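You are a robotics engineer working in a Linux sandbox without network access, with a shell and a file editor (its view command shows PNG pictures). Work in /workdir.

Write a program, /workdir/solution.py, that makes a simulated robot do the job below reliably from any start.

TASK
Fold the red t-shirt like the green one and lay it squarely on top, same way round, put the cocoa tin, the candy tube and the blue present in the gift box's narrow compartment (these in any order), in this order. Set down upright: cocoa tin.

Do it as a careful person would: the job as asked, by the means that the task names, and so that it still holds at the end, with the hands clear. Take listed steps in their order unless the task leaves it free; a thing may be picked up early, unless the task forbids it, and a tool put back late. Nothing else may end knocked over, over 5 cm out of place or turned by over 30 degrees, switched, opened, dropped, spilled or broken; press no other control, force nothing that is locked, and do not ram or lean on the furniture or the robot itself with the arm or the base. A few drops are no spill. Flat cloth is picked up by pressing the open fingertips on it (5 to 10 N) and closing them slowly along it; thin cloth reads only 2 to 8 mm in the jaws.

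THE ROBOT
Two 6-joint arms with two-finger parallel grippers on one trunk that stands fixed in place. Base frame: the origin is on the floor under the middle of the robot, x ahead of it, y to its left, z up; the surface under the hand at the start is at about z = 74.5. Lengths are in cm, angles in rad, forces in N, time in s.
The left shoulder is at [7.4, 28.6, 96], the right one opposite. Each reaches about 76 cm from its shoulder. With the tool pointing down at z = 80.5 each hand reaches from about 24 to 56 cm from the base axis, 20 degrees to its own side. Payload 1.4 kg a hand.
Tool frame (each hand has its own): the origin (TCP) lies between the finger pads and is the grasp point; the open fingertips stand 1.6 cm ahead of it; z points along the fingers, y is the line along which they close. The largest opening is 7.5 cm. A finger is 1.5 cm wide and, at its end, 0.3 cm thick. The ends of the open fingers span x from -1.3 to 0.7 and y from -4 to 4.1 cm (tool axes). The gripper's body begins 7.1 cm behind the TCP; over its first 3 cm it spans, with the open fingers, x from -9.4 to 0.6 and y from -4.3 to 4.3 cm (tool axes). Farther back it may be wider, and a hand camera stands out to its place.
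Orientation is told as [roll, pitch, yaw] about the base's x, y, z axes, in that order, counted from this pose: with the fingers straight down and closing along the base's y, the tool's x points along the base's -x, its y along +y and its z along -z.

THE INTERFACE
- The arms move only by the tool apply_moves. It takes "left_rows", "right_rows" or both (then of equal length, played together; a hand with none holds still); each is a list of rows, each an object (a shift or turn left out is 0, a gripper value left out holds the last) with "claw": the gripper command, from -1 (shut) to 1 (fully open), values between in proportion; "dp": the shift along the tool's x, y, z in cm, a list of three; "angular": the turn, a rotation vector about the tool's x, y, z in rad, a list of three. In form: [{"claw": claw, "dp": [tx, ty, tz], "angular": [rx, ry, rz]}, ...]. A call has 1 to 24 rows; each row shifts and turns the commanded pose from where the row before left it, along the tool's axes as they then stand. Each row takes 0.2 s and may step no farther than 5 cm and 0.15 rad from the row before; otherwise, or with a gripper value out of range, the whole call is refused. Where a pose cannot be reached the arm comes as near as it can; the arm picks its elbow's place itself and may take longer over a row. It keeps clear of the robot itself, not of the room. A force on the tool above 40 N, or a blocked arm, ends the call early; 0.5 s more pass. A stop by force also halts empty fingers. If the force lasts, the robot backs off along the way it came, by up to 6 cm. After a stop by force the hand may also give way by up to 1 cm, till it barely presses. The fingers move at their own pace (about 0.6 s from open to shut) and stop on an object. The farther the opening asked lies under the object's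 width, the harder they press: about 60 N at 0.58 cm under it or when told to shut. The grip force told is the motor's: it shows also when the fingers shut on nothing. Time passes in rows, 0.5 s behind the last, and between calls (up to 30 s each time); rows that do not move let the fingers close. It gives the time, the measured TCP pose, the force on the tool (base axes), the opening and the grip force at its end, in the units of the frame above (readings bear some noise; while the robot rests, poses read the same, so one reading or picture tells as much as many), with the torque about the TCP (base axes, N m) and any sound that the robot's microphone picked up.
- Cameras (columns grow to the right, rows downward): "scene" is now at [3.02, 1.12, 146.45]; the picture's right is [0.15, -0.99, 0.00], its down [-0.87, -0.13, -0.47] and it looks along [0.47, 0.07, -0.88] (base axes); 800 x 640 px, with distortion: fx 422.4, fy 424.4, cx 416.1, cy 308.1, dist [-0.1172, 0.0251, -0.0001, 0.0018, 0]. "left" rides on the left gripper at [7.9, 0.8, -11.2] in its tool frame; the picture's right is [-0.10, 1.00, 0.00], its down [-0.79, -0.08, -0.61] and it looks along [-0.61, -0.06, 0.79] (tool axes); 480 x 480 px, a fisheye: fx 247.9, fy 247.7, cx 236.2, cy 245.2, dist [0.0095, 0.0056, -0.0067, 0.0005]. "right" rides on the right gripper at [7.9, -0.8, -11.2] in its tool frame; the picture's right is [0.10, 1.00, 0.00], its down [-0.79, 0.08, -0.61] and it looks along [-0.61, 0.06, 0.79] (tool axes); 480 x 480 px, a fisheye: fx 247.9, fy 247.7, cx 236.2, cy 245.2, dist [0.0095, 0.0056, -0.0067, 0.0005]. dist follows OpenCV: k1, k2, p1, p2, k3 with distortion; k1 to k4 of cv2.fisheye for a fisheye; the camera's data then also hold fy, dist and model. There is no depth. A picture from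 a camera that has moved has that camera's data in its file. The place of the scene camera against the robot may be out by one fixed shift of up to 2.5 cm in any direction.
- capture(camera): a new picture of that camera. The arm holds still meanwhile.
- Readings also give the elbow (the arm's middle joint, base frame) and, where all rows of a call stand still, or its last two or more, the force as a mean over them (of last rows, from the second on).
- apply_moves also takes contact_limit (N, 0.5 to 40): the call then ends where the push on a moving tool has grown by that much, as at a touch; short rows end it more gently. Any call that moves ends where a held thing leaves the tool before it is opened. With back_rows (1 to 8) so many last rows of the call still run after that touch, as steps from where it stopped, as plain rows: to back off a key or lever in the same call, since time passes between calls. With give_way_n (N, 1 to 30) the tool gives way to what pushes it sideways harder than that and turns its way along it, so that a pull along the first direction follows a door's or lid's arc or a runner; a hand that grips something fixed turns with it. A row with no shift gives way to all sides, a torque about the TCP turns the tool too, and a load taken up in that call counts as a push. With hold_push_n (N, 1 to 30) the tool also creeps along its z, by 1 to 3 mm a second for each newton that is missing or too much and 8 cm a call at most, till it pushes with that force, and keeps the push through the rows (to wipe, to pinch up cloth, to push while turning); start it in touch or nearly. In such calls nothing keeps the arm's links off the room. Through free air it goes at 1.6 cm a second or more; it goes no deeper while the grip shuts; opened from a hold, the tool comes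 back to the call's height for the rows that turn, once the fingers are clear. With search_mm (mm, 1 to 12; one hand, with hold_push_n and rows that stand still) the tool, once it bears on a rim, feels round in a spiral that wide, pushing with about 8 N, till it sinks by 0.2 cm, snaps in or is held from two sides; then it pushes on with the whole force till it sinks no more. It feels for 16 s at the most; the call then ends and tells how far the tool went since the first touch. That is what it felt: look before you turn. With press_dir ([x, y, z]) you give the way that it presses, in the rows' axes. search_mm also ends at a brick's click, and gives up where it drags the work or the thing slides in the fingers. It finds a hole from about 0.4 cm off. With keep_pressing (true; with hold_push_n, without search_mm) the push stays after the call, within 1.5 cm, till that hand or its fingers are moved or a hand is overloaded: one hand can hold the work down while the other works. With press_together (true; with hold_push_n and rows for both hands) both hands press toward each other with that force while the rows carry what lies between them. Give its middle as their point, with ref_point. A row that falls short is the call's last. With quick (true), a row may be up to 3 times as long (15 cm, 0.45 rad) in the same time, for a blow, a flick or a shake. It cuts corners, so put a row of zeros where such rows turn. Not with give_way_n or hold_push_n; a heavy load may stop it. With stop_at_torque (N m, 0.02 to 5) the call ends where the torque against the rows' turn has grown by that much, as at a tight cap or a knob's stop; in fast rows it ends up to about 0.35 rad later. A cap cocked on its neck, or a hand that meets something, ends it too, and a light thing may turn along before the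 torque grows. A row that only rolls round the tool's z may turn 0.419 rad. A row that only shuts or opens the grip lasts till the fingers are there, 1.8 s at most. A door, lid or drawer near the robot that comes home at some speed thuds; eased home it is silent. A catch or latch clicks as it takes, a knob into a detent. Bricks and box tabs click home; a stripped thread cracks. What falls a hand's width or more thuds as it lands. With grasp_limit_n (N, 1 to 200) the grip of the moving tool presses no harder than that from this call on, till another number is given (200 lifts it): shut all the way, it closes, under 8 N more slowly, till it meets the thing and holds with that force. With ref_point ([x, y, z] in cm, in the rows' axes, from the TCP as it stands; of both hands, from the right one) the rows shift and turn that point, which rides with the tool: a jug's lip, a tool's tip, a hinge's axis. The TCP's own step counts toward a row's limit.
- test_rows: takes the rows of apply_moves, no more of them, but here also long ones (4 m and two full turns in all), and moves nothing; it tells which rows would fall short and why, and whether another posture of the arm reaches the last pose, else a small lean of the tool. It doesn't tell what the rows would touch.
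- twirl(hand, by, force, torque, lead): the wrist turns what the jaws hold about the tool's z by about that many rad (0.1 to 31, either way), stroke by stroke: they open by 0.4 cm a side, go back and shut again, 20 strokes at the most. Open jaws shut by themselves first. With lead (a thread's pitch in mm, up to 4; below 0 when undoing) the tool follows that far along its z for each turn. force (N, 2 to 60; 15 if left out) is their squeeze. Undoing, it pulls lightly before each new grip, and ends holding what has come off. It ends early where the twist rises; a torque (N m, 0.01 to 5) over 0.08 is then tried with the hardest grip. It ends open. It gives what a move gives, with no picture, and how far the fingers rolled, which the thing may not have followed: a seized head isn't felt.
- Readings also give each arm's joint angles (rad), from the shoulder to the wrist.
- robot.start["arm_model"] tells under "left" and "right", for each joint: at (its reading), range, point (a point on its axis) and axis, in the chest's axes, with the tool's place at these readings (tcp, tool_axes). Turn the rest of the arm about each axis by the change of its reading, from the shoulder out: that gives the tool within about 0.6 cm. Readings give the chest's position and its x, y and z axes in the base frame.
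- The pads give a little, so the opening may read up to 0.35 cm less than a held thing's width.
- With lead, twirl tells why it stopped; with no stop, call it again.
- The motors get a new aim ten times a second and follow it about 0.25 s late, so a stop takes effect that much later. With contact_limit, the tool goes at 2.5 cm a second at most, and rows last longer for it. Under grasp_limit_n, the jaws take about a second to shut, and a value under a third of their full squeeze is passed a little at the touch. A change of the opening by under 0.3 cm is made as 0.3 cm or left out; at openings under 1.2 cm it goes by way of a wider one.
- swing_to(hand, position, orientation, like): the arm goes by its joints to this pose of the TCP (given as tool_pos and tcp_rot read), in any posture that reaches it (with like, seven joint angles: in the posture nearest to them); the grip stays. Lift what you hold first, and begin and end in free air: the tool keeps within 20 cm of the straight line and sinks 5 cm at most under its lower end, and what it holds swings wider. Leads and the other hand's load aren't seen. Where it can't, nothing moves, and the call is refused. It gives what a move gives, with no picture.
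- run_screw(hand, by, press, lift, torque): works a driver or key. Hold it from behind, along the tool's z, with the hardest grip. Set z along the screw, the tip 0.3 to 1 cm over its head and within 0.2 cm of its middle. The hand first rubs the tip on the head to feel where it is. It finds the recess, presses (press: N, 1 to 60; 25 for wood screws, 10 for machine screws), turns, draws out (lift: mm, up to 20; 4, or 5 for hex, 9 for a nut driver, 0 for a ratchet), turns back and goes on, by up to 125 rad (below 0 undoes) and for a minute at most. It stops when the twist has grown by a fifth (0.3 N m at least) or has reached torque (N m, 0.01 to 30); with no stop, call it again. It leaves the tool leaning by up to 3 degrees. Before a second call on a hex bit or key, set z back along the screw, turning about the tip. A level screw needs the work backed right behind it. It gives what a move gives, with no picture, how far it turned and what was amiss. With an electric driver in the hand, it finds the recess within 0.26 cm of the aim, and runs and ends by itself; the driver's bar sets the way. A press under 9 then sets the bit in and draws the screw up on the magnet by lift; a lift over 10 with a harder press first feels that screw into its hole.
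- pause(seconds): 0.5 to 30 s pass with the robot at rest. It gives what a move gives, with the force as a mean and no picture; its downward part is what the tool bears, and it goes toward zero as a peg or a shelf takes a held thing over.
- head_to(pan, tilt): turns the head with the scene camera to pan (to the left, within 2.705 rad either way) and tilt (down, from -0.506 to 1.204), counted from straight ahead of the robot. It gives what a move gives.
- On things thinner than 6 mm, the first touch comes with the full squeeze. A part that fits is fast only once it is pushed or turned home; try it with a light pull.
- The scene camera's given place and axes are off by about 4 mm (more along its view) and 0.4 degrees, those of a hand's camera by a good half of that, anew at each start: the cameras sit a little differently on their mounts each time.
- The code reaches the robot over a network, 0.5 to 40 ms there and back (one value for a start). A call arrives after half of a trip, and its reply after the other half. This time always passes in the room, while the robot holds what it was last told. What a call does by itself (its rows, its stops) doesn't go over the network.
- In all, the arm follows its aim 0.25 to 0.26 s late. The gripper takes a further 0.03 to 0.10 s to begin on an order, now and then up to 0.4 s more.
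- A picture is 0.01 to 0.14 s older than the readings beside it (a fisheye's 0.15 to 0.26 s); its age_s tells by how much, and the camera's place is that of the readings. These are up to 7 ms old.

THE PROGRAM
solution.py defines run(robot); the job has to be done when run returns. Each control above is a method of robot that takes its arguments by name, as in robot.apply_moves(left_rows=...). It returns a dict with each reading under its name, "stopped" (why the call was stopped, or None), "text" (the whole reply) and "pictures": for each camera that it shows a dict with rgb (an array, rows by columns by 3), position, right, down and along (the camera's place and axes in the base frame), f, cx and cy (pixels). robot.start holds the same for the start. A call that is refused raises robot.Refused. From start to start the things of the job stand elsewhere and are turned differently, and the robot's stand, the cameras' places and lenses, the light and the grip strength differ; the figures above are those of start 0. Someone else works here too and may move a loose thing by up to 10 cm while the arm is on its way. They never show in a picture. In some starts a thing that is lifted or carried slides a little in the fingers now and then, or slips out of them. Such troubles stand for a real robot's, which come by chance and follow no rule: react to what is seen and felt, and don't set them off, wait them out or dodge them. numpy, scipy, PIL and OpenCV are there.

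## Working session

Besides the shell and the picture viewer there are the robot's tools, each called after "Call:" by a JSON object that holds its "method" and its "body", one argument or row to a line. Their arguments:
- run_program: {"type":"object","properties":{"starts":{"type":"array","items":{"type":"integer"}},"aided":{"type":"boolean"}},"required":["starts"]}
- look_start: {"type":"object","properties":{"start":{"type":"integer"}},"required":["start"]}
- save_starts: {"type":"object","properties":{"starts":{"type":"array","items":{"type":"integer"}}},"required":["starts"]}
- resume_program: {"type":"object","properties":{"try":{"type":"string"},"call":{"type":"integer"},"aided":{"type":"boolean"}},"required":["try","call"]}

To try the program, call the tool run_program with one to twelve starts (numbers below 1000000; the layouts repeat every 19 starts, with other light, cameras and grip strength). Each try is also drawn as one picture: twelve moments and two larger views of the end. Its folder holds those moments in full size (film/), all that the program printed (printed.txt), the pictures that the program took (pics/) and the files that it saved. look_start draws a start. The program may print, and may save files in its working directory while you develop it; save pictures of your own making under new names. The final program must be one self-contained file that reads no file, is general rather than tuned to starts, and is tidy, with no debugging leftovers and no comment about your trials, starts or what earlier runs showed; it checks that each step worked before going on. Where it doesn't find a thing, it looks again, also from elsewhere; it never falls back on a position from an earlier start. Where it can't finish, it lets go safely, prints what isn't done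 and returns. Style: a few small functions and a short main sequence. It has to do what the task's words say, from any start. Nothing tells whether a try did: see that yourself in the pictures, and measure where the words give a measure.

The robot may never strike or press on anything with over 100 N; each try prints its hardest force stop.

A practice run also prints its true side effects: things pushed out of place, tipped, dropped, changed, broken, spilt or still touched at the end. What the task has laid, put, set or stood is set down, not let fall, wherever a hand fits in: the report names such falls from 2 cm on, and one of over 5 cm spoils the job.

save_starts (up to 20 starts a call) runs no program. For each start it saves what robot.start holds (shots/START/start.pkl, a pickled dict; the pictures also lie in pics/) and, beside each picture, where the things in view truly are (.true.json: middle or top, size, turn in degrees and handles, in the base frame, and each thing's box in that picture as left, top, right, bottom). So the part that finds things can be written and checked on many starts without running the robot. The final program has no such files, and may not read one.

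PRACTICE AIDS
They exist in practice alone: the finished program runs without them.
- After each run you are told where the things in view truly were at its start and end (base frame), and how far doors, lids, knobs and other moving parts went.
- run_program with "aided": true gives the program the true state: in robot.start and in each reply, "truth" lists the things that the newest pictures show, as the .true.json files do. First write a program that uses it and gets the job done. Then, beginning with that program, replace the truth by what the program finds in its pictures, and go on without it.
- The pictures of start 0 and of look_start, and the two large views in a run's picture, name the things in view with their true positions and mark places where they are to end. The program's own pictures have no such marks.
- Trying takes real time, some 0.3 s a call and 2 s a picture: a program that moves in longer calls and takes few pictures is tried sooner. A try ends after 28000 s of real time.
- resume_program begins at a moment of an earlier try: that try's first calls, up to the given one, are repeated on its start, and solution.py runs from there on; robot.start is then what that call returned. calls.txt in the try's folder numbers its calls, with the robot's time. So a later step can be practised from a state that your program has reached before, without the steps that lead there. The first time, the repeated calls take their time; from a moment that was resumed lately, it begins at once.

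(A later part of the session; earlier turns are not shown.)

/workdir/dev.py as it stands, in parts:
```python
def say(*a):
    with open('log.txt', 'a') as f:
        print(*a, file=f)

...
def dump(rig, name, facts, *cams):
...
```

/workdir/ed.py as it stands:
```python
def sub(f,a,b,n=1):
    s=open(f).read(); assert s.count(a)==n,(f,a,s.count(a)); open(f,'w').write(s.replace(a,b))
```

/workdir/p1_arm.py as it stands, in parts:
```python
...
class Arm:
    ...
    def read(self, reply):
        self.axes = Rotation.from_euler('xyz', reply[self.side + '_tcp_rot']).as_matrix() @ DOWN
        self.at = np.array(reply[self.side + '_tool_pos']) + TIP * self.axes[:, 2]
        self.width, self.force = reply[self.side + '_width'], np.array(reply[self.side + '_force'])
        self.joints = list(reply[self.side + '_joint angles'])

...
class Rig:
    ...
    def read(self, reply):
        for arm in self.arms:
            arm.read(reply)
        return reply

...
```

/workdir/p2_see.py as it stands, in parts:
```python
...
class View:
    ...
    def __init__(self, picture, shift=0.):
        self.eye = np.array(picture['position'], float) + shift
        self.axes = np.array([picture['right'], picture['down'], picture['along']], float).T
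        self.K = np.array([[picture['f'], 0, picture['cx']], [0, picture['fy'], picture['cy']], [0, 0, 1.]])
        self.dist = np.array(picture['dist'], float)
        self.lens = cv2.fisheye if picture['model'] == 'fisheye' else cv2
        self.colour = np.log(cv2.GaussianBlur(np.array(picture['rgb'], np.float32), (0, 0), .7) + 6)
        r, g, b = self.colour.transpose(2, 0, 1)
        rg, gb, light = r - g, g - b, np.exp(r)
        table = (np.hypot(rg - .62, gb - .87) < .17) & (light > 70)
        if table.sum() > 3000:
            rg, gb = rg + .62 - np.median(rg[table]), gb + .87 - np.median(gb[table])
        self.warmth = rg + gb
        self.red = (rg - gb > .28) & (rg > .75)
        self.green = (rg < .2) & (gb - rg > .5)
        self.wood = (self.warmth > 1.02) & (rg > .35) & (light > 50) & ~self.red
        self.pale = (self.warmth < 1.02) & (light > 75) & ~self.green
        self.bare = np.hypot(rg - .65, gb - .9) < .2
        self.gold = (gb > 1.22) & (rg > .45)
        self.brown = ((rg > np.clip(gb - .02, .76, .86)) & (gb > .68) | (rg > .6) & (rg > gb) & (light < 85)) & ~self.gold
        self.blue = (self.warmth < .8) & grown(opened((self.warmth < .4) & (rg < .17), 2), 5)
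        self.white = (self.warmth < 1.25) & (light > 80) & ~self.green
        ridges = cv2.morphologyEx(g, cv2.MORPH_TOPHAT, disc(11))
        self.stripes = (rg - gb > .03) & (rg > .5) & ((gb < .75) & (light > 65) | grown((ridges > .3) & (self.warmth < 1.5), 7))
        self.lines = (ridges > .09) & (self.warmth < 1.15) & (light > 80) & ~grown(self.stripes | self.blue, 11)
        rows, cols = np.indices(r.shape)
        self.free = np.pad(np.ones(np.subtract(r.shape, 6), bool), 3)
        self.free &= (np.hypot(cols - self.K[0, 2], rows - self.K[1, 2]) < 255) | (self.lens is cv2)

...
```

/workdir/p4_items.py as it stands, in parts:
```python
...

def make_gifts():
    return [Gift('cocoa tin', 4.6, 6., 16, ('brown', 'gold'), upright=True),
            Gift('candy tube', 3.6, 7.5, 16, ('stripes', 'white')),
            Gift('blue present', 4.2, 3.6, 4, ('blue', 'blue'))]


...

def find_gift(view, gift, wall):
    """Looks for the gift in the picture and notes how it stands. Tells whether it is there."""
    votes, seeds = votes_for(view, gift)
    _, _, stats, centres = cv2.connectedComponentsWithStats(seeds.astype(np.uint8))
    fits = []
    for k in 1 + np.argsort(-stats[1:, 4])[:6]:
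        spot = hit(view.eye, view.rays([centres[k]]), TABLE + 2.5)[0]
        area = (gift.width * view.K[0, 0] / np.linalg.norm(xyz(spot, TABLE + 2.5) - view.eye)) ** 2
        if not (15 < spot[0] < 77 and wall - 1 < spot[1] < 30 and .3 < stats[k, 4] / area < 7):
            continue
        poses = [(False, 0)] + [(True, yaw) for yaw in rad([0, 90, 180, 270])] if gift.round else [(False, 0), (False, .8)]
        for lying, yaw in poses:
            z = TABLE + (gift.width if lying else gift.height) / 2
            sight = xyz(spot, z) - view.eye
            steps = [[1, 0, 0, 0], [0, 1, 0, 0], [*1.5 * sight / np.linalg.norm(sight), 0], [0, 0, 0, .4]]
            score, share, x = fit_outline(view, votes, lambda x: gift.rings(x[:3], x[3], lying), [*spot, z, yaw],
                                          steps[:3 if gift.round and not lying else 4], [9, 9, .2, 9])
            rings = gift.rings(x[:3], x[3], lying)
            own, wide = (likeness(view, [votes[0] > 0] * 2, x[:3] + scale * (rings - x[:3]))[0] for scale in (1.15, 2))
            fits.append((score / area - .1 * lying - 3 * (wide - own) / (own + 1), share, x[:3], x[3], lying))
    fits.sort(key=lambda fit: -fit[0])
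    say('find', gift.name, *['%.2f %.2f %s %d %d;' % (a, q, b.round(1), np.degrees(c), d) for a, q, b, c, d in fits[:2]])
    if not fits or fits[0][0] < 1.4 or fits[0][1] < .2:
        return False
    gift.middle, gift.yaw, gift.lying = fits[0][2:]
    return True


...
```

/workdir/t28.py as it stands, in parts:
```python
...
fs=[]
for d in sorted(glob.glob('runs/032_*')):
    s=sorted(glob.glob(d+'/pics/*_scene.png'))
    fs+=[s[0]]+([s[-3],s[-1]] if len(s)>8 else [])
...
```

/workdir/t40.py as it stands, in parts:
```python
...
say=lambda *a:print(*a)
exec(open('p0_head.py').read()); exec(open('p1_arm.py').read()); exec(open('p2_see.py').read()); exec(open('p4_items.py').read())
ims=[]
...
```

```bash
cd /workdir && cat > t41.py <<'E'
import sys,json,glob,pickle
from PIL import Image
from multiprocessing import Pool
import numpy as np
def load(sub=()):
    s=''.join(open(f).read() for f in ('p0_head.py','p1_arm.py','p2_see.py','p4_items.py'))
    for a,b in sub:
        assert a in s,a
        s=s.replace(a,b)
    s=s.replace("    say('find', gift.name,","    keep(fits)\n    say('find', gift.name,")
    g={}; exec(s,g); g['say']=lambda *a:None; g['keep']=lambda f:g.__setitem__('fits',f); return g
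V=[load(),load([("self.bare = np.hypot(rg - .65, gb - .9) < .2","self.bare = (np.hypot(rg - .65, gb - .9) < .2) & (light > .55 * np.median(light[table]))")])]
def pic(f):
    d=json.load(open(f[:-4]+'.json')); d['rgb']=np.array(Image.open(f).convert('RGB')); return d
def one(f):
    out=[]
    for G in V:
        v=G['View'](pic(f)); r=[]
        for g in G['make_gifts']()[:int(sys.argv[1])]:
            G['find_gift'](v,g,-55); r.append(G['fits'])
        out.append(r)
    return f,out
fs=[]
for d in sorted(glob.glob('runs/040_*')+glob.glob('runs/039_*')+glob.glob('runs/032_*')):
    s=sorted(glob.glob(d+'/pics/*_scene.png'))
    fs+=[s[1],s[-1]]
R=Pool(2).map(one,fs); pickle.dump(R,open('/tmp/t41.pkl','wb'))
for f,out in R:
    line=f[5:].replace('/pics/',' ').replace('_scene.png','')
    for r in out:
        fits=r[0]
        if not fits: line+=' | none'; continue
        a=fits[0]; o=next((q for q in fits if np.linalg.norm(q[2]-a[2])>5),None)
        line+=' | %.1f %.2f %s%s'%(a[0],a[1],a[2].round(1),'L'*int(a[4]))+(' (%.1f %.2f)'%o[:2] if o else '')
    print(line)
E
time python t41.py 1
```

```text
032_start20 005 | 2.9 0.73 [ 34.1 -35.   77.5] | 3.0 0.78 [ 34.1 -35.   77.5]
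032_start20 234 | 2.2 0.42 [ 60.8 -17.7  77.5] | 2.3 0.51 [ 60.8 -17.7  77.5]
032_start21 005 | 3.2 0.80 [ 25.6 -35.   77.5] | 3.2 0.81 [ 25.6 -35.   77.5]
032_start21 240 | 2.3 0.42 [ 65.1 -16.7  77.5] | 2.5 0.52 [ 65.1 -16.7  77.5]
032_start23 005 | 3.0 0.74 [ 32.9 -35.6  77.5] (0.7 -0.11) | 3.0 0.75 [ 32.9 -35.6  77.5] (0.6 -0.12)
032_start23 241 | 2.2 0.45 [ 57.9 -13.1  77.5] (0.8 -0.09) | 2.3 0.52 [ 57.9 -13.1  77.5] (0.8 -0.06)
032_start24 005 | 3.6 0.86 [ 52.8 -41.8  77.5] (-15.9 0.35) | 3.6 0.86 [ 52.7 -41.8  77.5] (-17.7 0.36)
032_start24 170 | 3.7 0.88 [ 52.8 -41.8  77.5] (-29.0 0.39) | 3.7 0.88 [ 52.8 -41.8  77.5] (-18.5 0.38)
032_start26 005 | 3.7 0.87 [ 24.4 -40.5  77.5] (0.9 -0.04) | 3.7 0.88 [ 24.4 -40.5  77.5] (0.9 -0.04)
032_start26 236 | 2.5 0.65 [ 55.2 -18.9  77.5] | 2.6 0.69 [ 55.2 -18.9  77.5]
032_start27 005 | 3.5 0.75 [ 49.2 -42.1  77.5] | 3.5 0.78 [ 49.1 -42.1  77.5]
032_start27 257 | 2.2 0.42 [ 63.8 -14.3  77.5] | 2.3 0.50 [ 63.8 -14.3  77.5]
032_start28 005 | 3.1 0.84 [ 35.  -34.5  77.5] (1.2 0.06) | 3.1 0.84 [ 35.  -34.5  77.5] (1.2 0.06)
032_start28 170 | 3.1 0.85 [ 35.2 -34.4  77.5] (0.9 0.13) | 3.1 0.85 [ 35.2 -34.4  77.5] (0.9 0.13)
032_start30 005 | 3.2 0.81 [ 26.2 -34.9  77.4] | 3.2 0.82 [ 26.3 -34.8  77.5]
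032_start30 170 | 3.2 0.83 [ 26.2 -34.9  77.4] (0.7 -0.04) | 3.3 0.85 [ 26.3 -34.8  77.5] (0.8 -0.03)
032_start31 005 | 3.1 0.69 [ 33.2 -38.1  77.5] (-0.0 -0.68) | 3.1 0.70 [ 33.2 -38.1  77.5] (0.9 0.00)
032_start31 274 | 2.3 0.49 [ 66.5 -15.8  77.5] (0.2 -0.04) | 2.4 0.55 [ 66.5 -15.8  77.5] (0.7 0.04)
032_start33 004 | 3.1 0.79 [ 53.5 -35.3  77.5] (0.4 0.75) | 3.1 0.79 [ 53.5 -35.3  77.5] (1.1 0.20)
032_start33 172 | 3.1 0.79 [ 53.5 -35.2  77.5] (1.0 0.06) | 3.1 0.79 [ 53.5 -35.2  77.5] (1.4 0.31)
032_start35 005 | 4.0 0.86 [ 34.2 -44.3  77.5] (0.8 -0.25) | 4.0 0.87 [ 34.2 -44.3  77.5] (0.9 -0.15)
032_start35 233 | 2.7 0.61 [ 67.  -25.   77.5] (0.3 0.81) | 2.8 0.66 [ 67.  -25.   77.5] (0.3 0.85)
032_start37 005 | 1.9 0.78 [ 42.8 -46.8  77.5] (-0.1 -0.13) | 1.9 0.81 [ 42.7 -46.7  77.5] (1.0 -0.01)
032_start37 306 | 1.7 0.31 [ 71.4 -14.6  76.8]L (0.2 -0.07) | 1.7 0.34 [ 71.3 -14.5  76.8]L (1.2 0.00)
039_start58 005 | 3.0 0.74 [ 33.3 -35.6  77.5] | 3.1 0.79 [ 33.3 -35.6  77.5]
039_start58 306 | 1.8 0.28 [ 59.1 -12.   77.5] (0.9 0.02) | 1.9 0.34 [ 59.1 -12.   77.5] (0.9 0.02)
039_start59 005 | 3.1 0.78 [ 25.3 -34.6  77.5] | 3.1 0.78 [ 25.3 -34.6  77.5]
039_start59 258 | 2.4 0.51 [ 63.7 -17.5  77.4] | 2.5 0.57 [ 63.7 -17.5  77.4]
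039_start60 005 | 3.0 0.84 [ 52.6 -30.4  77.5] (1.2 0.51) | 3.0 0.84 [ 52.6 -30.4  77.5] (1.4 0.66)
039_start60 266 | 2.5 0.65 [ 62.1 -18.9  77.5] (1.3 0.62) | 2.6 0.69 [ 62.1 -18.9  77.5] (1.5 0.75)
039_start61 005 | 3.0 0.76 [ 33.2 -35.8  77.5] (0.6 -0.05) | 3.0 0.77 [ 33.2 -35.7  77.5] (0.6 -0.07)
039_start61 295 | 2.1 0.49 [58.3 -6.3 77.5] | 2.2 0.54 [58.3 -6.3 77.5]
039_start62 005 | 3.5 0.84 [ 52.6 -41.9  77.4] (-21.4 0.39) | 3.6 0.85 [ 52.6 -41.8  77.5] (-21.4 0.40)
039_start62 241 | 2.3 0.53 [ 61.8 -13.2  77.4] (-1.4 -0.11) | 2.4 0.59 [ 61.6 -13.1  77.5] (-1.0 -0.04)
039_start64 005 | 3.6 0.83 [ 23.6 -39.7  77.5] (0.2 -0.01) | 3.6 0.85 [ 23.6 -39.7  77.5] (0.3 -0.01)
039_start64 251 | 2.4 0.56 [ 53.8 -19.1  77.5] (0.6 0.05) | 2.5 0.63 [ 53.8 -19.1  77.5] (0.7 0.05)
039_start65 005 | 3.7 0.88 [ 48.5 -41.1  77.5] (0.7 -0.03) | 3.7 0.89 [ 48.5 -41.1  77.5] (0.7 -0.03)
039_start65 291 | 1.9 0.32 [61.9 -6.4 77.5] (0.7 -0.03) | 2.0 0.41 [61.9 -6.4 77.5] (0.8 -0.03)
039_start69 005 | 3.3 0.77 [ 33.8 -39.   77.5] (-1.4 -0.63) | 3.4 0.78 [ 33.8 -38.9  77.5] (-0.8 -0.05)
039_start69 251 | 2.4 0.47 [ 68.1 -15.9  77.5] (0.3 -0.36) | 2.5 0.57 [ 68.1 -15.9  77.5] (1.0 0.01)
039_start70 004 | 3.0 0.84 [ 30.5 -30.3  77.5] (-2.4 -0.64) | 3.1 0.87 [ 30.5 -30.3  77.5] (-2.4 -0.59)
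039_start70 244 | 2.2 0.53 [58.  -8.7 77.5] (0.8 0.07) | 2.3 0.58 [58.  -8.7 77.5] (0.8 0.07)
039_start72 005 | 2.8 0.68 [ 50.8 -33.   77.5] (0.6 0.80) | 2.8 0.68 [ 50.8 -33.   77.5] (0.7 0.84)
039_start72 241 | 1.9 0.32 [60.8 -7.  77.5] (0.5 -0.00) | 2.1 0.42 [60.8 -7.  77.5] (1.0 0.01)
039_start73 005 | 4.0 0.83 [ 34.8 -45.2  77.5] (0.3 -0.01) | 4.0 0.84 [ 34.8 -45.2  77.5] (0.8 -0.01)
039_start73 250 | 2.4 0.41 [ 68.2 -25.9  77.5] (0.5 -0.00) | 2.6 0.52 [ 68.2 -25.9  77.5] (1.3 0.01)
039_start74 005 | 2.9 0.79 [ 42.9 -30.2  77.5] (0.4 0.81) | 2.9 0.81 [ 42.9 -30.2  77.5] (1.0 0.12)
039_start74 254 | 2.3 0.58 [60.9 -6.2 77.5] (0.4 0.73) | 2.4 0.63 [60.9 -6.2 77.5] (0.5 0.19)
040_start28 005 | 3.1 0.85 [ 35.1 -34.4  77.5] (1.0 0.20) | 3.1 0.85 [ 35.1 -34.4  77.5] (1.0 0.20)
040_start28 090 | 2.8 0.79 [ 66.1 -13.2  77.5] (-30.1 0.45) | 2.8 0.80 [ 66.1 -13.2  77.5] (-30.1 0.45)
040_start31 005 | 3.1 0.71 [ 33.2 -38.1  77.5] (-0.0 -0.66) | 3.1 0.72 [ 33.2 -38.1  77.5] (0.9 -0.00)
040_start31 093 | 2.1 0.35 [ 65.7 -16.3  77.5] (-0.1 -0.67) | 2.1 0.38 [ 65.7 -16.3  77.5] (0.6 0.01)
040_start48 005 | 3.2 0.87 [ 21.8 -31.9  77.5] | 3.2 0.89 [ 21.8 -31.9  77.5]
040_start48 164 | 2.2 0.52 [50.8 -9.9 77.5] | 2.3 0.59 [50.8 -9.9 77.5]
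040_start49 005 | 3.3 0.83 [ 24.7 -35.6  77.5] (0.8 -0.04) | 3.3 0.85 [ 24.7 -35.6  77.5] (0.6 -0.03)
040_start49 116 | 2.3 0.53 [ 56.6 -14.3  77.5] (0.8 -0.05) | 2.4 0.59 [ 56.6 -14.3  77.5] (0.6 -0.03)
040_start52 005 | 3.2 0.82 [ 54.3 -35.8  77.5] (0.5 0.75) | 3.2 0.82 [ 54.3 -35.8  77.5] (1.0 0.01)
040_start52 090 | 2.2 0.46 [ 68.9 -12.2  77.5] (0.6 0.81) | 2.3 0.51 [ 68.9 -12.2  77.5] (0.8 0.02)
040_start56 005 | 1.8 0.77 [ 43.  -47.   77.5] (0.4 -0.32) | 2.0 0.83 [ 43.  -47.   77.5] (1.0 -0.00)
040_start56 099 | 2.3 0.26 [ 68.8 -21.2  77.4] (-0.5 -0.71) | 2.5 0.35 [ 68.8 -21.2  77.4] (1.2 0.00)
040_start58 005 | 3.0 0.74 [ 33.3 -35.6  77.5] | 3.1 0.79 [ 33.4 -35.6  77.5]
040_start58 089 | 2.1 0.38 [ 59.8 -11.6  77.5] (0.6 -0.07) | 2.2 0.45 [ 59.8 -11.6  77.5] (0.4 -0.11)
040_start59 005 | 3.1 0.79 [ 25.3 -34.7  77.5] | 3.2 0.79 [ 25.3 -34.7  77.5]
040_start59 090 | 2.3 0.46 [ 63.9 -17.   77.5] | 2.5 0.55 [ 63.9 -17.   77.5]
040_start60 005 | 3.0 0.83 [ 52.7 -30.3  77.5] (1.3 0.54) | 3.0 0.83 [ 52.7 -30.3  77.5] (1.5 0.69)
040_start60 093 | 2.3 0.58 [61.3 -3.2 77.5] (1.4 0.62) | 2.3 0.61 [61.3 -3.2 77.5] (1.6 0.74)
040_start61 005 | 3.0 0.75 [ 33.2 -35.8  77.5] (0.8 -0.07) | 3.0 0.77 [ 33.2 -35.8  77.5] (0.8 -0.07)
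040_start61 089 | 2.2 0.44 [ 58.2 -13.9  77.5] | 2.3 0.52 [ 58.2 -13.9  77.5]
040_start65 005 | 3.7 0.89 [ 48.5 -41.1  77.5] (0.6 -0.03) | 3.7 0.89 [ 48.5 -41.   77.5] (0.4 -0.29)
040_start65 118 | 1.9 0.30 [61.1 -7.1 77.4] (0.7 -0.03) | 2.0 0.38 [61.1 -7.1 77.4] (0.5 -0.11)
040_start73 005 | 4.0 0.84 [ 34.8 -45.3  77.5] (0.4 -0.01) | 4.0 0.84 [ 34.8 -45.3  77.5] (0.8 -0.02)
040_start73 108 | 2.2 0.33 [ 67.1 -26.1  77.5] (0.4 0.73) | 2.3 0.43 [ 67.1 -26.1  77.5] (0.5 0.81)
real	0m59.396s
user	1m46.129s
sys	0m3.071s
```

```bash
cd /workdir && python - <<'E'
from ed import sub
sub('p4_items.py',"fits[0][1] < .2:","fits[0][1] < .05:")
E
./build.sh main1.py && python fake.py 3 2>&1 | tail -5; cat fake.py | head -60; cat gsum.py sum.py; cat fin.py
```

```text
   t=196
   play:233 1.2 reachR row 19 [22. 50. 98.] [60. -3. 85.]
   play:233 1.5 reachR row 18 [22. 50. 98.] [ 59. -17.  83.]
   play:233 3.6 reachR row 1 [22. 50. 98.] [ 60. -10.  87.]
   play:233 3.0 reachR row 0 [22. 50. 98.] [ 60. -10.  86.]
# dry run of solution.py against an ideal robot with truth in place of vision; reports the worst lack of clearance
import sys,pickle,json,glob,os,numpy as np
exec(open('/workdir/solution.py').read())
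class Fake:
    class Refused(Exception): pass
    def __init__(s,n):
        s.start=pickle.load(open(f'/workdir/shots/{n}/start.pkl','rb'))
        s.start['truth']=json.load(open(f'/workdir/shots/{n}/pics/000_scene.true.json'))['things']
        s.r=dict(s.start); s.rig=Rig(s); s.worst=[]
    def apply_moves(s,**k):
        n=max(len(k.get(x+'_rows',[])) for x in ('left','right')); w=(0,)
        for i in range(n):
          for side in ('left','right'):
            for row in k.get(side+'_rows',[])[i:i+1]:
                R=Rotation.from_euler('xyz',s.r[side+'_tcp_rot']).as_matrix()@DOWN
                assert np.linalg.norm(row['dp'])<=5 and np.linalg.norm(row['angular'])<=.15,row
                s.r[side+'_tool_pos']=np.array(s.r[side+'_tool_pos'])+R@row['dp']
                s.r[side+'_tcp_rot']=Rotation.from_matrix(R@turned(row['angular'])@DOWN).as_euler('xyz')
                s.r[side+'_width']=max((row['claw']+1)*3.75,s.__dict__.get('held',.6))
          s.rig.read(s.r); l=s.rig.lacks({a:(a.at,a.axes) for a in s.rig.arms},70)
          if l.max()>w[0]: w=(round(l.max(),1),(['plate','reach','plat','foot','floor','wall']*2+['arms']*30)[l.argmax()]+'LR '[min(l.argmax()//6,2)],'row',i,s.rig.L.at.round(),s.rig.R.at.round())
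        if w[0]>1.1:
            f=sys._getframe()
            while f.f_code.co_name in ('apply_moves','send','move','travel','settle','jaws'): f=f.f_back
            s.worst.append(f'{f.f_code.co_name}:{f.f_lineno} '+' '.join(map(str,w)))
        s.r['t']+=.5+.2*n
        return dict(s.r)
    def capture(s,camera): return dict(s.start)
    def __getattr__(s,n): return lambda **k: dict(s.r)
def survey(eyes,view):
    r=f.start; eyes.rig.wall=f.rig.wall=min(truth(r,k)['centre'][1] for k in ('coc','can','blu'))-7
    return true_frame(r,'flat gift')
def find_pile(view): return true_frame(f.start,'flat gift'),true_frame(f.start,'folded green')
place=lambda *a:shirt_frame(f.start)
largest=lambda *a:None
Eyes.offset=lambda *a,**k: np.zeros(2)
Eyes.error=lambda *a,**k: np.zeros(3)
def find_upper(view,g,z=0):
    P=np.array([(21.5,-8),(44,-8),(44,16),(21.5,16)]); t=np.linspace(0,1,40)[:,None]
    return g,g.world(np.vstack([a+(b-a)*t for a,b in zip(P,np.roll(P,-1,0))]))
def find_gift(view,gift,z=0):
    if gift.middle is None: t=truth(f.start,gift.name); gift.middle,gift.yaw=np.array(t['centre']),rad(t['yaw'])
    f.held=gift.width; return True
_mg=move_gift
def move_gift(rig,eyes,gift,plan,*a):
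    _mg(rig,eyes,gift,plan,*a); gift.yaw=plan[2][0]; gift.lying=False
class V:
    red=wood=None
    def rims(s): pass
    def outline(s,*a): pass
    def hide_hand(s,*a): return s
check_shirt=lambda *a:0
fold_left=lambda *a:2.
Eyes.corner=lambda *a:(21.5,-5.5)
Eyes.near_end=lambda *a:-11.2
def place(*a):
    F=shirt_frame(f.start); short=26-F.world(SHIRT)[:,0].min(); f.looks=f.__dict__.get('looks',0)+1
    return F.shifted(short*F.u) if f.looks>1 and short>2 else F
dump=lambda *a:np.zeros((4,2))
Eyes.hand=lambda *a: V()
import sys,glob,re,numpy as np
res=[];dz=[]
for d in sorted(glob.glob(f'runs/{sys.argv[1]}_*'),key=lambda d:int(d.split('start')[1])):
    L=open(d+'/log.txt').read().splitlines(); L=L[[i for i,l in enumerate(L) if l.startswith('TRUE END')][0]:]; s=''
    for i,l in enumerate(L):
        if l.startswith('plan'): s+=' | '+l.split()[2][:4]+' '+l.split()[3]
        if l.startswith(('grip','set')):
            at=np.array(re.search(r'r \[(.*?)\]',l)[1].split(),float); w=np.array(re.search(r'\[(.*?)\]',L[i+1])[1].split(),float)
            s+=' %s(%.1f %.1f %.1f)'%(l[0],*(at-w))
        if l.startswith('RETRY set'): s+=' AGAIN'
        if l.startswith('RETRY  '): s+=' !'+L[i+1][-32:]
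        if l.startswith('LAPSE') and 'left the tool' not in l: s+=' LAPSE'
    print(d[14:],s)
# sum.py RUN : one line per start with the final corners (near-left, near-right, far-right, far-left) in the green shirt's frame
import sys,glob,re,json,numpy as np
rows=[]
for d in sorted(glob.glob(f'runs/{sys.argv[1]}_*'),key=lambda d:int(d.split('start')[1])):
    L=open(d+'/log.txt').read().splitlines(); n=d.split('start')[1]
    tag=sys.argv[2] if len(sys.argv)>2 else 'END'
    e=[l for l in L if l.startswith('TRUE '+tag)]; k=int(sys.argv[3]) if len(sys.argv)>3 else -1
    w=' '.join(re.sub(r'[\[\]]','',l.split('widths')[1]).strip() for l in L if 'widths' in l)
    ed=[l for l in L if l.startswith('near')]; ed=ed[-1].replace('near ','').replace('edge v ','') if ed else ''
    bad=[L[i+1][:60] if l.startswith('TROUBLE') else l[:70] for i,l in enumerate(L) if l.startswith(('TROUBLE','LAPSE','RETRY'))]
    s=''
    if e:
        c=np.array(json.loads(re.search(r'corners (\[\[.*?\]\])',e[k])[1])); c=c[np.argsort((np.arctan2(c[:,1],c[:,0])-np.pi/2)%(2*np.pi))]
        neck=np.array(re.search(r'neck \[(.*?)\]',e[k])[1].split(),float); top=float(e[k].split()[-1])
        rows.append(np.r_[c.ravel(),neck,top]); s=' '.join('%5.1f,%5.1f'%tuple(p) for p in c)+' n%5.1f,%4.1f %.1f'%(*neck,top)
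    print('%3s'%n,s,'|',ed,'|',w,*bad[:3])
if rows:
    for f in (np.median,np.std): print('   ',' '.join('%5.1f'%x for x in f(rows,0)))
# fin.py out cols scale z files : scene pictures seen from above round the true green shirt (camera calibrated on the box), with its true outline
# a run folder in place of a file means its last scene picture
import sys,re,pickle,json,glob,os
from tl import *
say=lambda *a:None
exec(open('p0_head.py').read()); exec(open('p2_see.py').read())
out,cols,s,z=sys.argv[1],int(sys.argv[2]),float(sys.argv[3]),float(sys.argv[4]); ims=[]; cal={}
for f in sys.argv[5:]:
    if os.path.isdir(f): f=sorted(glob.glob(f+'/pics/*scene.png'))[-1]
    d=f.split('/pics')[0]; n=int(d.split('start')[1])%19
    T={t['name']:t for t in json.load(open(f'shots/{n}/pics/000_scene.true.json'))['things']}
    G,B=(Frame(T[k]['centre'],rad(T[k]['yaw']+90)) for k in ('folded green t-shirt','flat gift box'))
    if d not in cal:
        v=View(load(sorted(glob.glob(d+'/pics/*scene.png'))[:2][-1])); rays=v.rims()
        rays=thinned(rays[np.abs(off_rims(B.local(hit(v.eye,rays,RIM))))<2.5],400)
        cal[d]=robust_fit(lambda x:off_rims(B.local(hit(v.eye+x,rays,RIM))),[0,0,-1],[2,2,2])[0]
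    c=load(f); c['position']=c['position']+cal[d]
    U,V=np.meshgrid(np.arange(16,-16,-1/s),np.arange(15,-15,-1/s),indexing='ij')
    P=G.world(np.stack([U,V],-1)); uv=project(c,np.dstack([P,U*0+z])).astype(np.float32)
    im=cv2.remap(c['rgb'],uv[...,0],uv[...,1],cv2.INTER_CUBIC)[:,:,::-1]; im=np.ascontiguousarray(np.clip(255*(im/255.)**.7*1.1,0,255).astype('uint8'))
    cv2.rectangle(im,(int((15-9.45)*s),int((16-11.45)*s)),(int((15+9.45)*s),int((16+11.45)*s)),(255,255,0),1)
    cv2.putText(im,d[5:8]+'_'+d[14:]+'/'+f.split('/')[-1][:3],(3,12),0,0.45,(255,255,255),1); ims.append(im)
rows=[np.hstack(ims[i:i+cols]) for i in range(0,len(ims),cols)]; w=max(r.shape[1] for r in rows)
cv2.imwrite(out,np.vstack([np.pad(r,((0,0),(0,w-r.shape[1]),(0,0))) for r in rows]))
```

Call:
{"method": "run_program", "body": {
  "starts": [75,76,77,85,86,87,88,89,90,91,92,93],
  "aided": true
}}

```text
start 75: the program ran to its end; ended at 315 s after 209 calls; force stops 0; side effects: none; picture: runs/041_start75/film.png
truly, at the start (base frame, cm): red t-shirt middle [56.5, 22.1, 74.7], its own corners (two of the hem, then the upper outer ends) [[31.6, 8.2, 74.7], [35.4, 41.3, 74.7], [70.8, 45.9, 74.8], [65.1, -4.2, 74.8]], the middle of its top edge [76.7, 19.8, 74.7], 100% lying open; cocoa tin middle [42.4, -45.2, 77.5], turned -66.0 degrees; gift box's narrow compartment top [67.9, -18.0, 74.9], turned -84.0 degrees; candy tube middle [50.0, -49.2, 78.2], turned -130.0 degrees; blue present middle [54.8, -41.1, 76.3], turned -81.0 degrees; folded green t-shirt middle [49.9, -20.0, 75.9], turned -84.0 degrees; flat gift box middle [54.7, -19.4, 76.0], turned -84.0 degrees
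truly, at the end (base frame, cm): red t-shirt middle [48.9, -20.4, 78.0], its own corners (two of the hem, then the upper outer ends) [[56.8, -12.9, 77.9], [60.2, -24.6, 77.1], [52.8, -18.7, 77.1], [50.7, -24.2, 77.5]], the middle of its top edge [59.8, -18.3, 77.4], 29% lying open; cocoa tin middle [66.1, -19.5, 77.9], turned -38.0 degrees; gift box's narrow compartment top [67.9, -18.0, 74.9], turned -84.0 degrees; candy tube middle [67.1, -11.5, 78.6], turned -79.0 degrees; blue present middle [68.8, -25.6, 76.7], turned -64.0 degrees; door middle [-5.0, 83.4, 99.9], turned to 0.0 degrees (shut 0.0, open 100.0); folded green t-shirt middle [49.9, -19.7, 75.9], turned -83.0 degrees
truly, parts that move: door turns from 0 (shut) to 100 (open) degrees: 0 at the start, 0 to 0 on the way, 0 at the end
Done.

start 76: the program ran to its end; ended at 338 s after 229 calls; force stops 0; side effects: none; picture: runs/041_start76/film.png
truly, at the start (base frame, cm): red t-shirt middle [45.0, 32.1, 74.7], its own corners (two of the hem, then the upper outer ends) [[21.6, 15.8, 74.7], [22.1, 49.1, 74.7], [56.9, 57.1, 74.8], [56.1, 6.7, 74.8]], the middle of its top edge [65.3, 31.8, 74.7], 100% lying open; cocoa tin middle [37.2, -37.6, 77.5], turned -13.0 degrees; gift box's narrow compartment top [61.1, -13.6, 74.9], turned -89.0 degrees; candy tube middle [28.7, -40.2, 78.2], turned 169.0 degrees; blue present middle [52.3, -39.6, 76.3], turned -17.0 degrees; folded green t-shirt middle [42.9, -13.9, 75.9], turned -89.0 degrees; flat gift box middle [47.8, -13.8, 76.0], turned -89.0 degrees
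truly, at the end (base frame, cm): red t-shirt middle [41.6, -13.7, 78.1], its own corners (two of the hem, then the upper outer ends) [[49.0, -7.8, 78.3], [51.9, -17.7, 77.1], [44.5, -11.1, 77.1], [42.7, -16.4, 77.6]], the middle of its top edge [52.8, -13.7, 77.3], 29% lying open; cocoa tin middle [61.0, -7.2, 77.9], turned 1.0 degrees; gift box's narrow compartment top [61.1, -13.6, 74.9], turned -89.0 degrees; candy tube middle [60.9, -14.3, 78.6], turned -136.0 degrees; blue present middle [61.5, -20.9, 76.7], turned 91.0 degrees; folded green t-shirt middle [42.9, -13.9, 75.9], turned -89.0 degrees
Done.

start 77: the program ran to its end; ended at 353 s after 232 calls; force stops 0; side effects: none; picture: runs/041_start77/film.png
truly, at the start (base frame, cm): red t-shirt middle [48.6, 35.6, 74.7], its own corners (two of the hem, then the upper outer ends) [[23.9, 21.3, 74.7], [27.2, 54.5, 74.7], [62.5, 59.6, 74.8], [57.6, 9.4, 74.8]], the middle of its top edge [68.8, 33.7, 74.7], 100% lying open; cocoa tin middle [33.6, -35.4, 77.5], turned -82.0 degrees; gift box's narrow compartment top [59.4, -17.8, 74.9], turned -92.0 degrees; candy tube middle [23.4, -30.9, 78.2], turned -173.0 degrees; blue present middle [43.1, -35.5, 76.3], turned 79.0 degrees; folded green t-shirt middle [41.3, -17.3, 75.9], turned -92.0 degrees; flat gift box middle [46.2, -17.4, 76.0], turned -92.0 degrees
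truly, at the end (base frame, cm): red t-shirt middle [39.9, -17.4, 78.2], its own corners (two of the hem, then the upper outer ends) [[50.1, -14.4, 78.3], [49.8, -22.2, 77.1], [41.8, -15.8, 77.1], [43.0, -20.1, 77.7]], the middle of its top edge [50.5, -18.2, 78.5], 28% lying open; cocoa tin middle [59.3, -18.6, 77.9], turned -46.0 degrees; gift box's narrow compartment top [59.4, -17.8, 74.9], turned -92.0 degrees; candy tube middle [59.7, -11.8, 78.6], turned -133.0 degrees; blue present middle [59.3, -25.6, 76.7], turned 87.0 degrees; folded green t-shirt middle [41.3, -17.1, 75.9], turned -92.0 degrees; flat gift box middle [46.2, -17.4, 76.0], turned -92.0 degrees
Done.

start 85: the program ran to its end; ended at 306 s after 200 calls; force stops 0; side effects: none; picture: runs/041_start85/film.png
truly, at the start (base frame, cm): red t-shirt middle [52.1, 31.6, 74.7], its own corners (two of the hem, then the upper outer ends) [[31.5, 11.9, 74.7], [26.9, 44.9, 74.7], [60.0, 58.1, 74.8], [66.9, 8.2, 74.8]], the middle of its top edge [72.2, 34.4, 74.7], 100% lying open; cocoa tin middle [33.7, -32.9, 77.5], turned -52.0 degrees; gift box's narrow compartment top [64.0, -11.3, 74.9], turned -95.0 degrees; candy tube middle [54.4, -32.6, 78.2], turned 80.0 degrees; blue present middle [47.0, -31.7, 76.3], turned 43.0 degrees; folded green t-shirt middle [45.9, -9.7, 75.9], turned -96.0 degrees; flat gift box middle [50.8, -10.1, 76.0], turned -95.0 degrees
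truly, at the end (base frame, cm): red t-shirt middle [44.7, -10.0, 78.1], its own corners (two of the hem, then the upper outer ends) [[53.4, -5.4, 78.3], [53.8, -16.5, 77.1], [49.5, -8.1, 77.1], [46.5, -11.4, 77.4]], the middle of its top edge [55.2, -10.5, 77.2], 29% lying open; cocoa tin middle [63.0, -12.0, 77.9], turned -24.0 degrees; gift box's narrow compartment top [63.9, -11.3, 74.9], turned -95.0 degrees; candy tube middle [63.9, -5.2, 78.6], turned 87.0 degrees; blue present middle [63.7, -18.2, 76.7], turned 84.0 degrees
Done.

start 86: the program ran to its end; ended at 301 s after 205 calls; force stops 0; side effects: none; picture: runs/041_start86/film.png
truly, at the start (base frame, cm): red t-shirt middle [45.0, 30.3, 74.7], its own corners (two of the hem, then the upper outer ends) [[21.3, 14.4, 74.7], [22.5, 47.7, 74.7], [57.4, 55.1, 74.8], [55.6, 4.7, 74.8]], the middle of its top edge [65.3, 29.6, 74.7], 100% lying open; cocoa tin middle [21.1, -32.1, 77.5], turned 86.0 degrees; gift box's narrow compartment top [48.3, -9.9, 74.9], turned -89.0 degrees; candy tube middle [37.9, -28.5, 78.2], turned 172.0 degrees; blue present middle [46.2, -35.1, 76.3], turned -108.0 degrees; folded green t-shirt middle [30.1, -10.2, 75.9], turned -90.0 degrees; flat gift box middle [35.0, -10.1, 76.0], turned -89.0 degrees
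truly, at the end (base frame, cm): red t-shirt middle [29.2, -9.8, 78.2], its own corners (two of the hem, then the upper outer ends) [[35.7, -7.6, 77.9], [37.3, -13.5, 78.4], [32.0, -6.1, 77.1], [30.4, -11.7, 77.5]], the middle of its top edge [39.8, -10.7, 77.1], 28% lying open; cocoa tin middle [48.0, -10.7, 77.9], turned 56.0 degrees; gift box's narrow compartment top [48.3, -9.9, 74.9], turned -89.0 degrees; candy tube middle [47.8, -3.6, 78.6], turned 169.0 degrees; blue present middle [48.5, -17.5, 76.7], turned -92.0 degrees; folded green t-shirt middle [30.1, -10.2, 75.9], turned -90.0 degrees; flat gift box middle [35.0, -10.1, 76.0], turned -89.0 degrees
Done.

start 87: the program ran to its end; ended at 334 s after 220 calls; force stops 0; side effects: none; picture: runs/041_start87/film.png
truly, at the start (base frame, cm): red t-shirt middle [47.8, 33.8, 74.7], its own corners (two of the hem, then the upper outer ends) [[23.4, 19.2, 74.7], [26.1, 52.3, 74.7], [61.3, 58.0, 74.8], [57.2, 7.8, 74.8]], the middle of its top edge [68.0, 32.2, 74.7], 100% lying open; cocoa tin middle [25.0, -34.4, 77.5], turned 103.0 degrees; gift box's narrow compartment top [56.3, -12.6, 74.9], turned -97.0 degrees; candy tube middle [32.9, -34.2, 78.2], turned -83.0 degrees; blue present middle [53.6, -36.7, 76.3], turned -22.0 degrees; folded green t-shirt middle [38.3, -10.5, 75.9], turned -97.0 degrees; flat gift box middle [43.2, -11.0, 76.0], turned -97.0 degrees
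truly, at the end (base frame, cm): red t-shirt middle [36.8, -10.3, 78.1], its own corners (two of the hem, then the upper outer ends) [[46.1, -6.2, 77.5], [45.6, -14.8, 77.1], [41.2, -9.9, 77.1], [40.5, -12.9, 77.5]], the middle of its top edge [47.7, -12.0, 77.3], 30% lying open; cocoa tin middle [55.5, -13.0, 77.9], turned 129.0 degrees; gift box's narrow compartment top [56.3, -12.6, 74.9], turned -97.0 degrees; candy tube middle [56.1, -6.1, 78.6], turned -63.0 degrees; blue present middle [55.3, -19.2, 76.7], turned -7.0 degrees; folded green t-shirt middle [38.3, -10.5, 75.9], turned -97.0 degrees; flat gift box middle [43.2, -11.0, 76.0], turned -97.0 degrees
Done.

start 88: the program ran to its end; ended at 292 s after 199 calls; force stops 0; side effects: none; picture: runs/041_start88/film.png
truly, at the start (base frame, cm): red t-shirt middle [57.6, 34.0, 74.7], its own corners (two of the hem, then the upper outer ends) [[33.2, 19.3, 74.7], [35.8, 52.5, 74.7], [71.0, 58.3, 74.8], [67.1, 8.0, 74.8]], the middle of its top edge [77.8, 32.5, 74.7], 100% lying open; cocoa tin middle [33.1, -38.5, 77.5], turned 88.0 degrees; gift box's narrow compartment top [66.2, -15.6, 74.9], turned -79.0 degrees; candy tube middle [39.5, -41.2, 78.2], turned 111.0 degrees; blue present middle [53.7, -40.6, 76.3], turned 122.0 degrees; folded green t-shirt middle [48.4, -19.1, 75.9], turned -79.0 degrees; flat gift box middle [53.2, -18.1, 76.0], turned -79.0 degrees
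truly, at the end (base frame, cm): red t-shirt middle [47.0, -19.1, 78.1], its own corners (two of the hem, then the upper outer ends) [[54.9, -12.6, 78.1], [57.7, -21.8, 77.1], [46.4, -16.8, 77.1], [51.8, -21.8, 77.4]], the middle of its top edge [57.9, -17.3, 78.1], 29% lying open; cocoa tin middle [65.8, -16.6, 77.9], turned 129.0 degrees; gift box's narrow compartment top [66.1, -15.6, 74.9], turned -79.0 degrees; candy tube middle [65.7, -9.7, 78.6], turned 142.0 degrees; blue present middle [68.0, -22.6, 76.7], turned -147.0 degrees; folded green t-shirt middle [48.3, -18.8, 75.9], turned -79.0 degrees
Done.

start 89: the program ran to its end; ended at 442 s after 325 calls; force stops 0; side effects: none; picture: runs/041_start89/film.png
truly, at the start (base frame, cm): red t-shirt middle [52.5, 29.9, 74.7], its own corners (two of the hem, then the upper outer ends) [[29.9, 12.5, 74.7], [28.8, 45.8, 74.7], [63.2, 55.5, 74.8], [64.8, 5.1, 74.8]], the middle of its top edge [72.8, 30.6, 74.7], 100% lying open; cocoa tin middle [30.6, -29.6, 77.5], turned -38.0 degrees; gift box's narrow compartment top [57.6, -7.7, 74.9], turned -91.0 degrees; candy tube middle [41.5, -25.8, 78.2], turned -18.0 degrees; blue present middle [48.4, -25.4, 76.3], turned -111.0 degrees; folded green t-shirt middle [39.5, -7.3, 75.9], turned -92.0 degrees; flat gift box middle [44.4, -7.3, 76.0], turned -91.0 degrees
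truly, at the end (base frame, cm): red t-shirt middle [38.8, -7.0, 78.2], its own corners (two of the hem, then the upper outer ends) [[48.8, -2.8, 77.7], [44.8, -8.1, 77.9], [40.9, -1.7, 77.1], [40.7, -8.3, 77.4]], the middle of its top edge [49.0, -8.8, 77.2], 27% lying open; cocoa tin middle [57.2, -8.6, 77.9], turned 4.0 degrees; gift box's narrow compartment top [57.6, -7.7, 74.9], turned -91.0 degrees; candy tube middle [57.5, -1.7, 78.6], turned -27.0 degrees; blue present middle [57.4, -15.5, 76.7], turned -95.0 degrees; folded green t-shirt middle [39.6, -7.0, 75.9], turned -91.0 degrees; flat gift box middle [44.4, -7.3, 76.0], turned -91.0 degrees
Done.

start 90: the program ran to its end; ended at 332 s after 211 calls; force stops 0; side effects: none; picture: runs/041_start90/film.png
truly, at the start (base frame, cm): red t-shirt middle [54.1, 32.3, 74.7], its own corners (two of the hem, then the upper outer ends) [[30.1, 16.9, 74.7], [31.9, 50.1, 74.7], [66.9, 56.8, 74.8], [64.2, 6.4, 74.8]], the middle of its top edge [74.4, 31.2, 74.7], 100% lying open; cocoa tin middle [53.6, -35.0, 77.5], turned 94.0 degrees; gift box's narrow compartment top [68.0, -10.5, 74.9], turned -83.0 degrees; candy tube middle [29.4, -20.3, 78.2], turned 56.0 degrees; blue present middle [31.1, -31.9, 76.3], turned -124.0 degrees; folded green t-shirt middle [50.0, -12.7, 75.9], turned -84.0 degrees; flat gift box middle [54.9, -12.1, 76.0], turned -83.0 degrees
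truly, at the end (base frame, cm): red t-shirt middle [48.6, -12.3, 78.2], its own corners (two of the hem, then the upper outer ends) [[54.9, -7.9, 78.2], [59.1, -14.5, 77.6], [50.6, -10.4, 77.1], [51.5, -14.5, 78.2]], the middle of its top edge [59.1, -11.3, 77.4], 29% lying open; cocoa tin middle [68.5, -10.7, 77.9], turned 116.0 degrees; gift box's narrow compartment top [68.0, -10.5, 74.9], turned -83.0 degrees; candy tube middle [66.1, -4.0, 78.6], turned 8.0 degrees; blue present middle [69.3, -17.5, 76.7], turned -63.0 degrees
Done.

start 91: the program ran to its end; ended at 306 s after 201 calls; force stops 0; side effects: none; picture: runs/041_start91/film.png
truly, at the start (base frame, cm): red t-shirt middle [52.0, 33.0, 74.7], its own corners (two of the hem, then the upper outer ends) [[26.9, 19.5, 74.7], [31.2, 52.5, 74.7], [66.6, 56.6, 74.8], [60.1, 6.5, 74.8]], the middle of its top edge [72.1, 30.4, 74.7], 100% lying open; cocoa tin middle [50.7, -32.7, 77.5], turned -89.0 degrees; gift box's narrow compartment top [60.1, -13.5, 74.9], turned -89.0 degrees; candy tube middle [39.4, -33.3, 78.2], turned 152.0 degrees; blue present middle [30.5, -30.9, 76.3], turned 41.0 degrees; folded green t-shirt middle [42.0, -13.7, 75.9], turned -90.0 degrees; flat gift box middle [46.9, -13.6, 76.0], turned -89.0 degrees
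truly, at the end (base frame, cm): red t-shirt middle [40.8, -13.0, 78.1], its own corners (two of the hem, then the upper outer ends) [[48.9, -8.7, 77.7], [49.1, -14.7, 77.4], [42.5, -10.0, 77.1], [41.2, -16.3, 77.8]], the middle of its top edge [51.7, -14.5, 77.4], 28% lying open; cocoa tin middle [59.5, -14.3, 77.9], turned -86.0 degrees; gift box's narrow compartment top [60.1, -13.5, 74.9], turned -89.0 degrees; candy tube middle [59.1, -7.4, 78.6], turned 155.0 degrees; blue present middle [60.4, -21.1, 76.7], turned 101.0 degrees; folded green t-shirt middle [42.2, -13.0, 75.9], turned -88.0 degrees; flat gift box middle [46.9, -13.6, 76.0], turned -89.0 degrees
Done.

start 92: the program ran to its end; ended at 322 s after 206 calls; force stops 0; side effects: none; picture: runs/041_start92/film.png
truly, at the start (base frame, cm): red t-shirt middle [53.6, 21.2, 74.7], its own corners (two of the hem, then the upper outer ends) [[32.2, 2.3, 74.7], [28.9, 35.4, 74.7], [62.5, 47.4, 74.8], [67.5, -2.8, 74.8]], the middle of its top edge [73.8, 23.2, 74.7], 100% lying open; cocoa tin middle [33.8, -44.0, 77.5], turned 58.0 degrees; gift box's narrow compartment top [65.6, -24.5, 74.9], turned -104.0 degrees; candy tube middle [56.2, -45.7, 78.2], turned -141.0 degrees; blue present middle [43.4, -45.0, 76.3], turned -163.0 degrees; folded green t-shirt middle [47.9, -20.2, 75.9], turned -104.0 degrees; flat gift box middle [52.7, -21.4, 76.0], turned -104.0 degrees
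truly, at the end (base frame, cm): red t-shirt middle [46.9, -19.8, 78.2], its own corners (two of the hem, then the upper outer ends) [[57.7, -16.3, 78.2], [52.5, -26.0, 78.1], [50.1, -21.9, 77.1], [45.5, -23.5, 77.6]], the middle of its top edge [57.6, -21.8, 77.9], 28% lying open; cocoa tin middle [65.5, -25.1, 77.9], turned 70.0 degrees; gift box's narrow compartment top [65.6, -24.5, 74.9], turned -104.0 degrees; candy tube middle [67.0, -18.3, 78.6], turned -137.0 degrees; blue present middle [63.9, -31.6, 76.7], turned -102.0 degrees; folded green t-shirt middle [48.0, -20.0, 75.9], turned -103.0 degrees
Done.

start 93: the program ran to its end; ended at 290 s after 196 calls; force stops 0; side effects: none; picture: runs/041_start93/film.png
truly, at the start (base frame, cm): red t-shirt middle [55.4, 35.1, 74.7], its own corners (two of the hem, then the upper outer ends) [[33.5, 16.9, 74.7], [31.1, 50.1, 74.7], [65.1, 61.1, 74.8], [68.7, 10.8, 74.8]], the middle of its top edge [75.6, 36.6, 74.7], 100% lying open; cocoa tin middle [42.6, -30.1, 77.5], turned 56.0 degrees; gift box's narrow compartment top [59.6, -12.2, 74.9], turned -92.0 degrees; candy tube middle [54.2, -30.5, 78.2], turned -54.0 degrees; blue present middle [31.0, -30.8, 76.3], turned -25.0 degrees; folded green t-shirt middle [41.5, -11.6, 75.9], turned -92.0 degrees; flat gift box middle [46.4, -11.7, 76.0], turned -92.0 degrees
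truly, at the end (base frame, cm): red t-shirt middle [40.8, -11.3, 78.2], its own corners (two of the hem, then the upper outer ends) [[50.3, -8.5, 77.7], [46.5, -13.7, 78.0], [42.7, -7.9, 77.1], [42.5, -11.8, 77.5]], the middle of its top edge [51.3, -12.9, 77.1], 28% lying open; cocoa tin middle [59.1, -13.2, 77.9], turned 48.0 degrees; gift box's narrow compartment top [59.6, -12.2, 74.9], turned -92.0 degrees; candy tube middle [59.8, -6.5, 78.6], turned -50.0 degrees; blue present middle [60.2, -19.5, 76.7], turned -4.0 degrees; folded green t-shirt middle [41.9, -10.6, 75.9], turned -92.0 degrees
Done.
```

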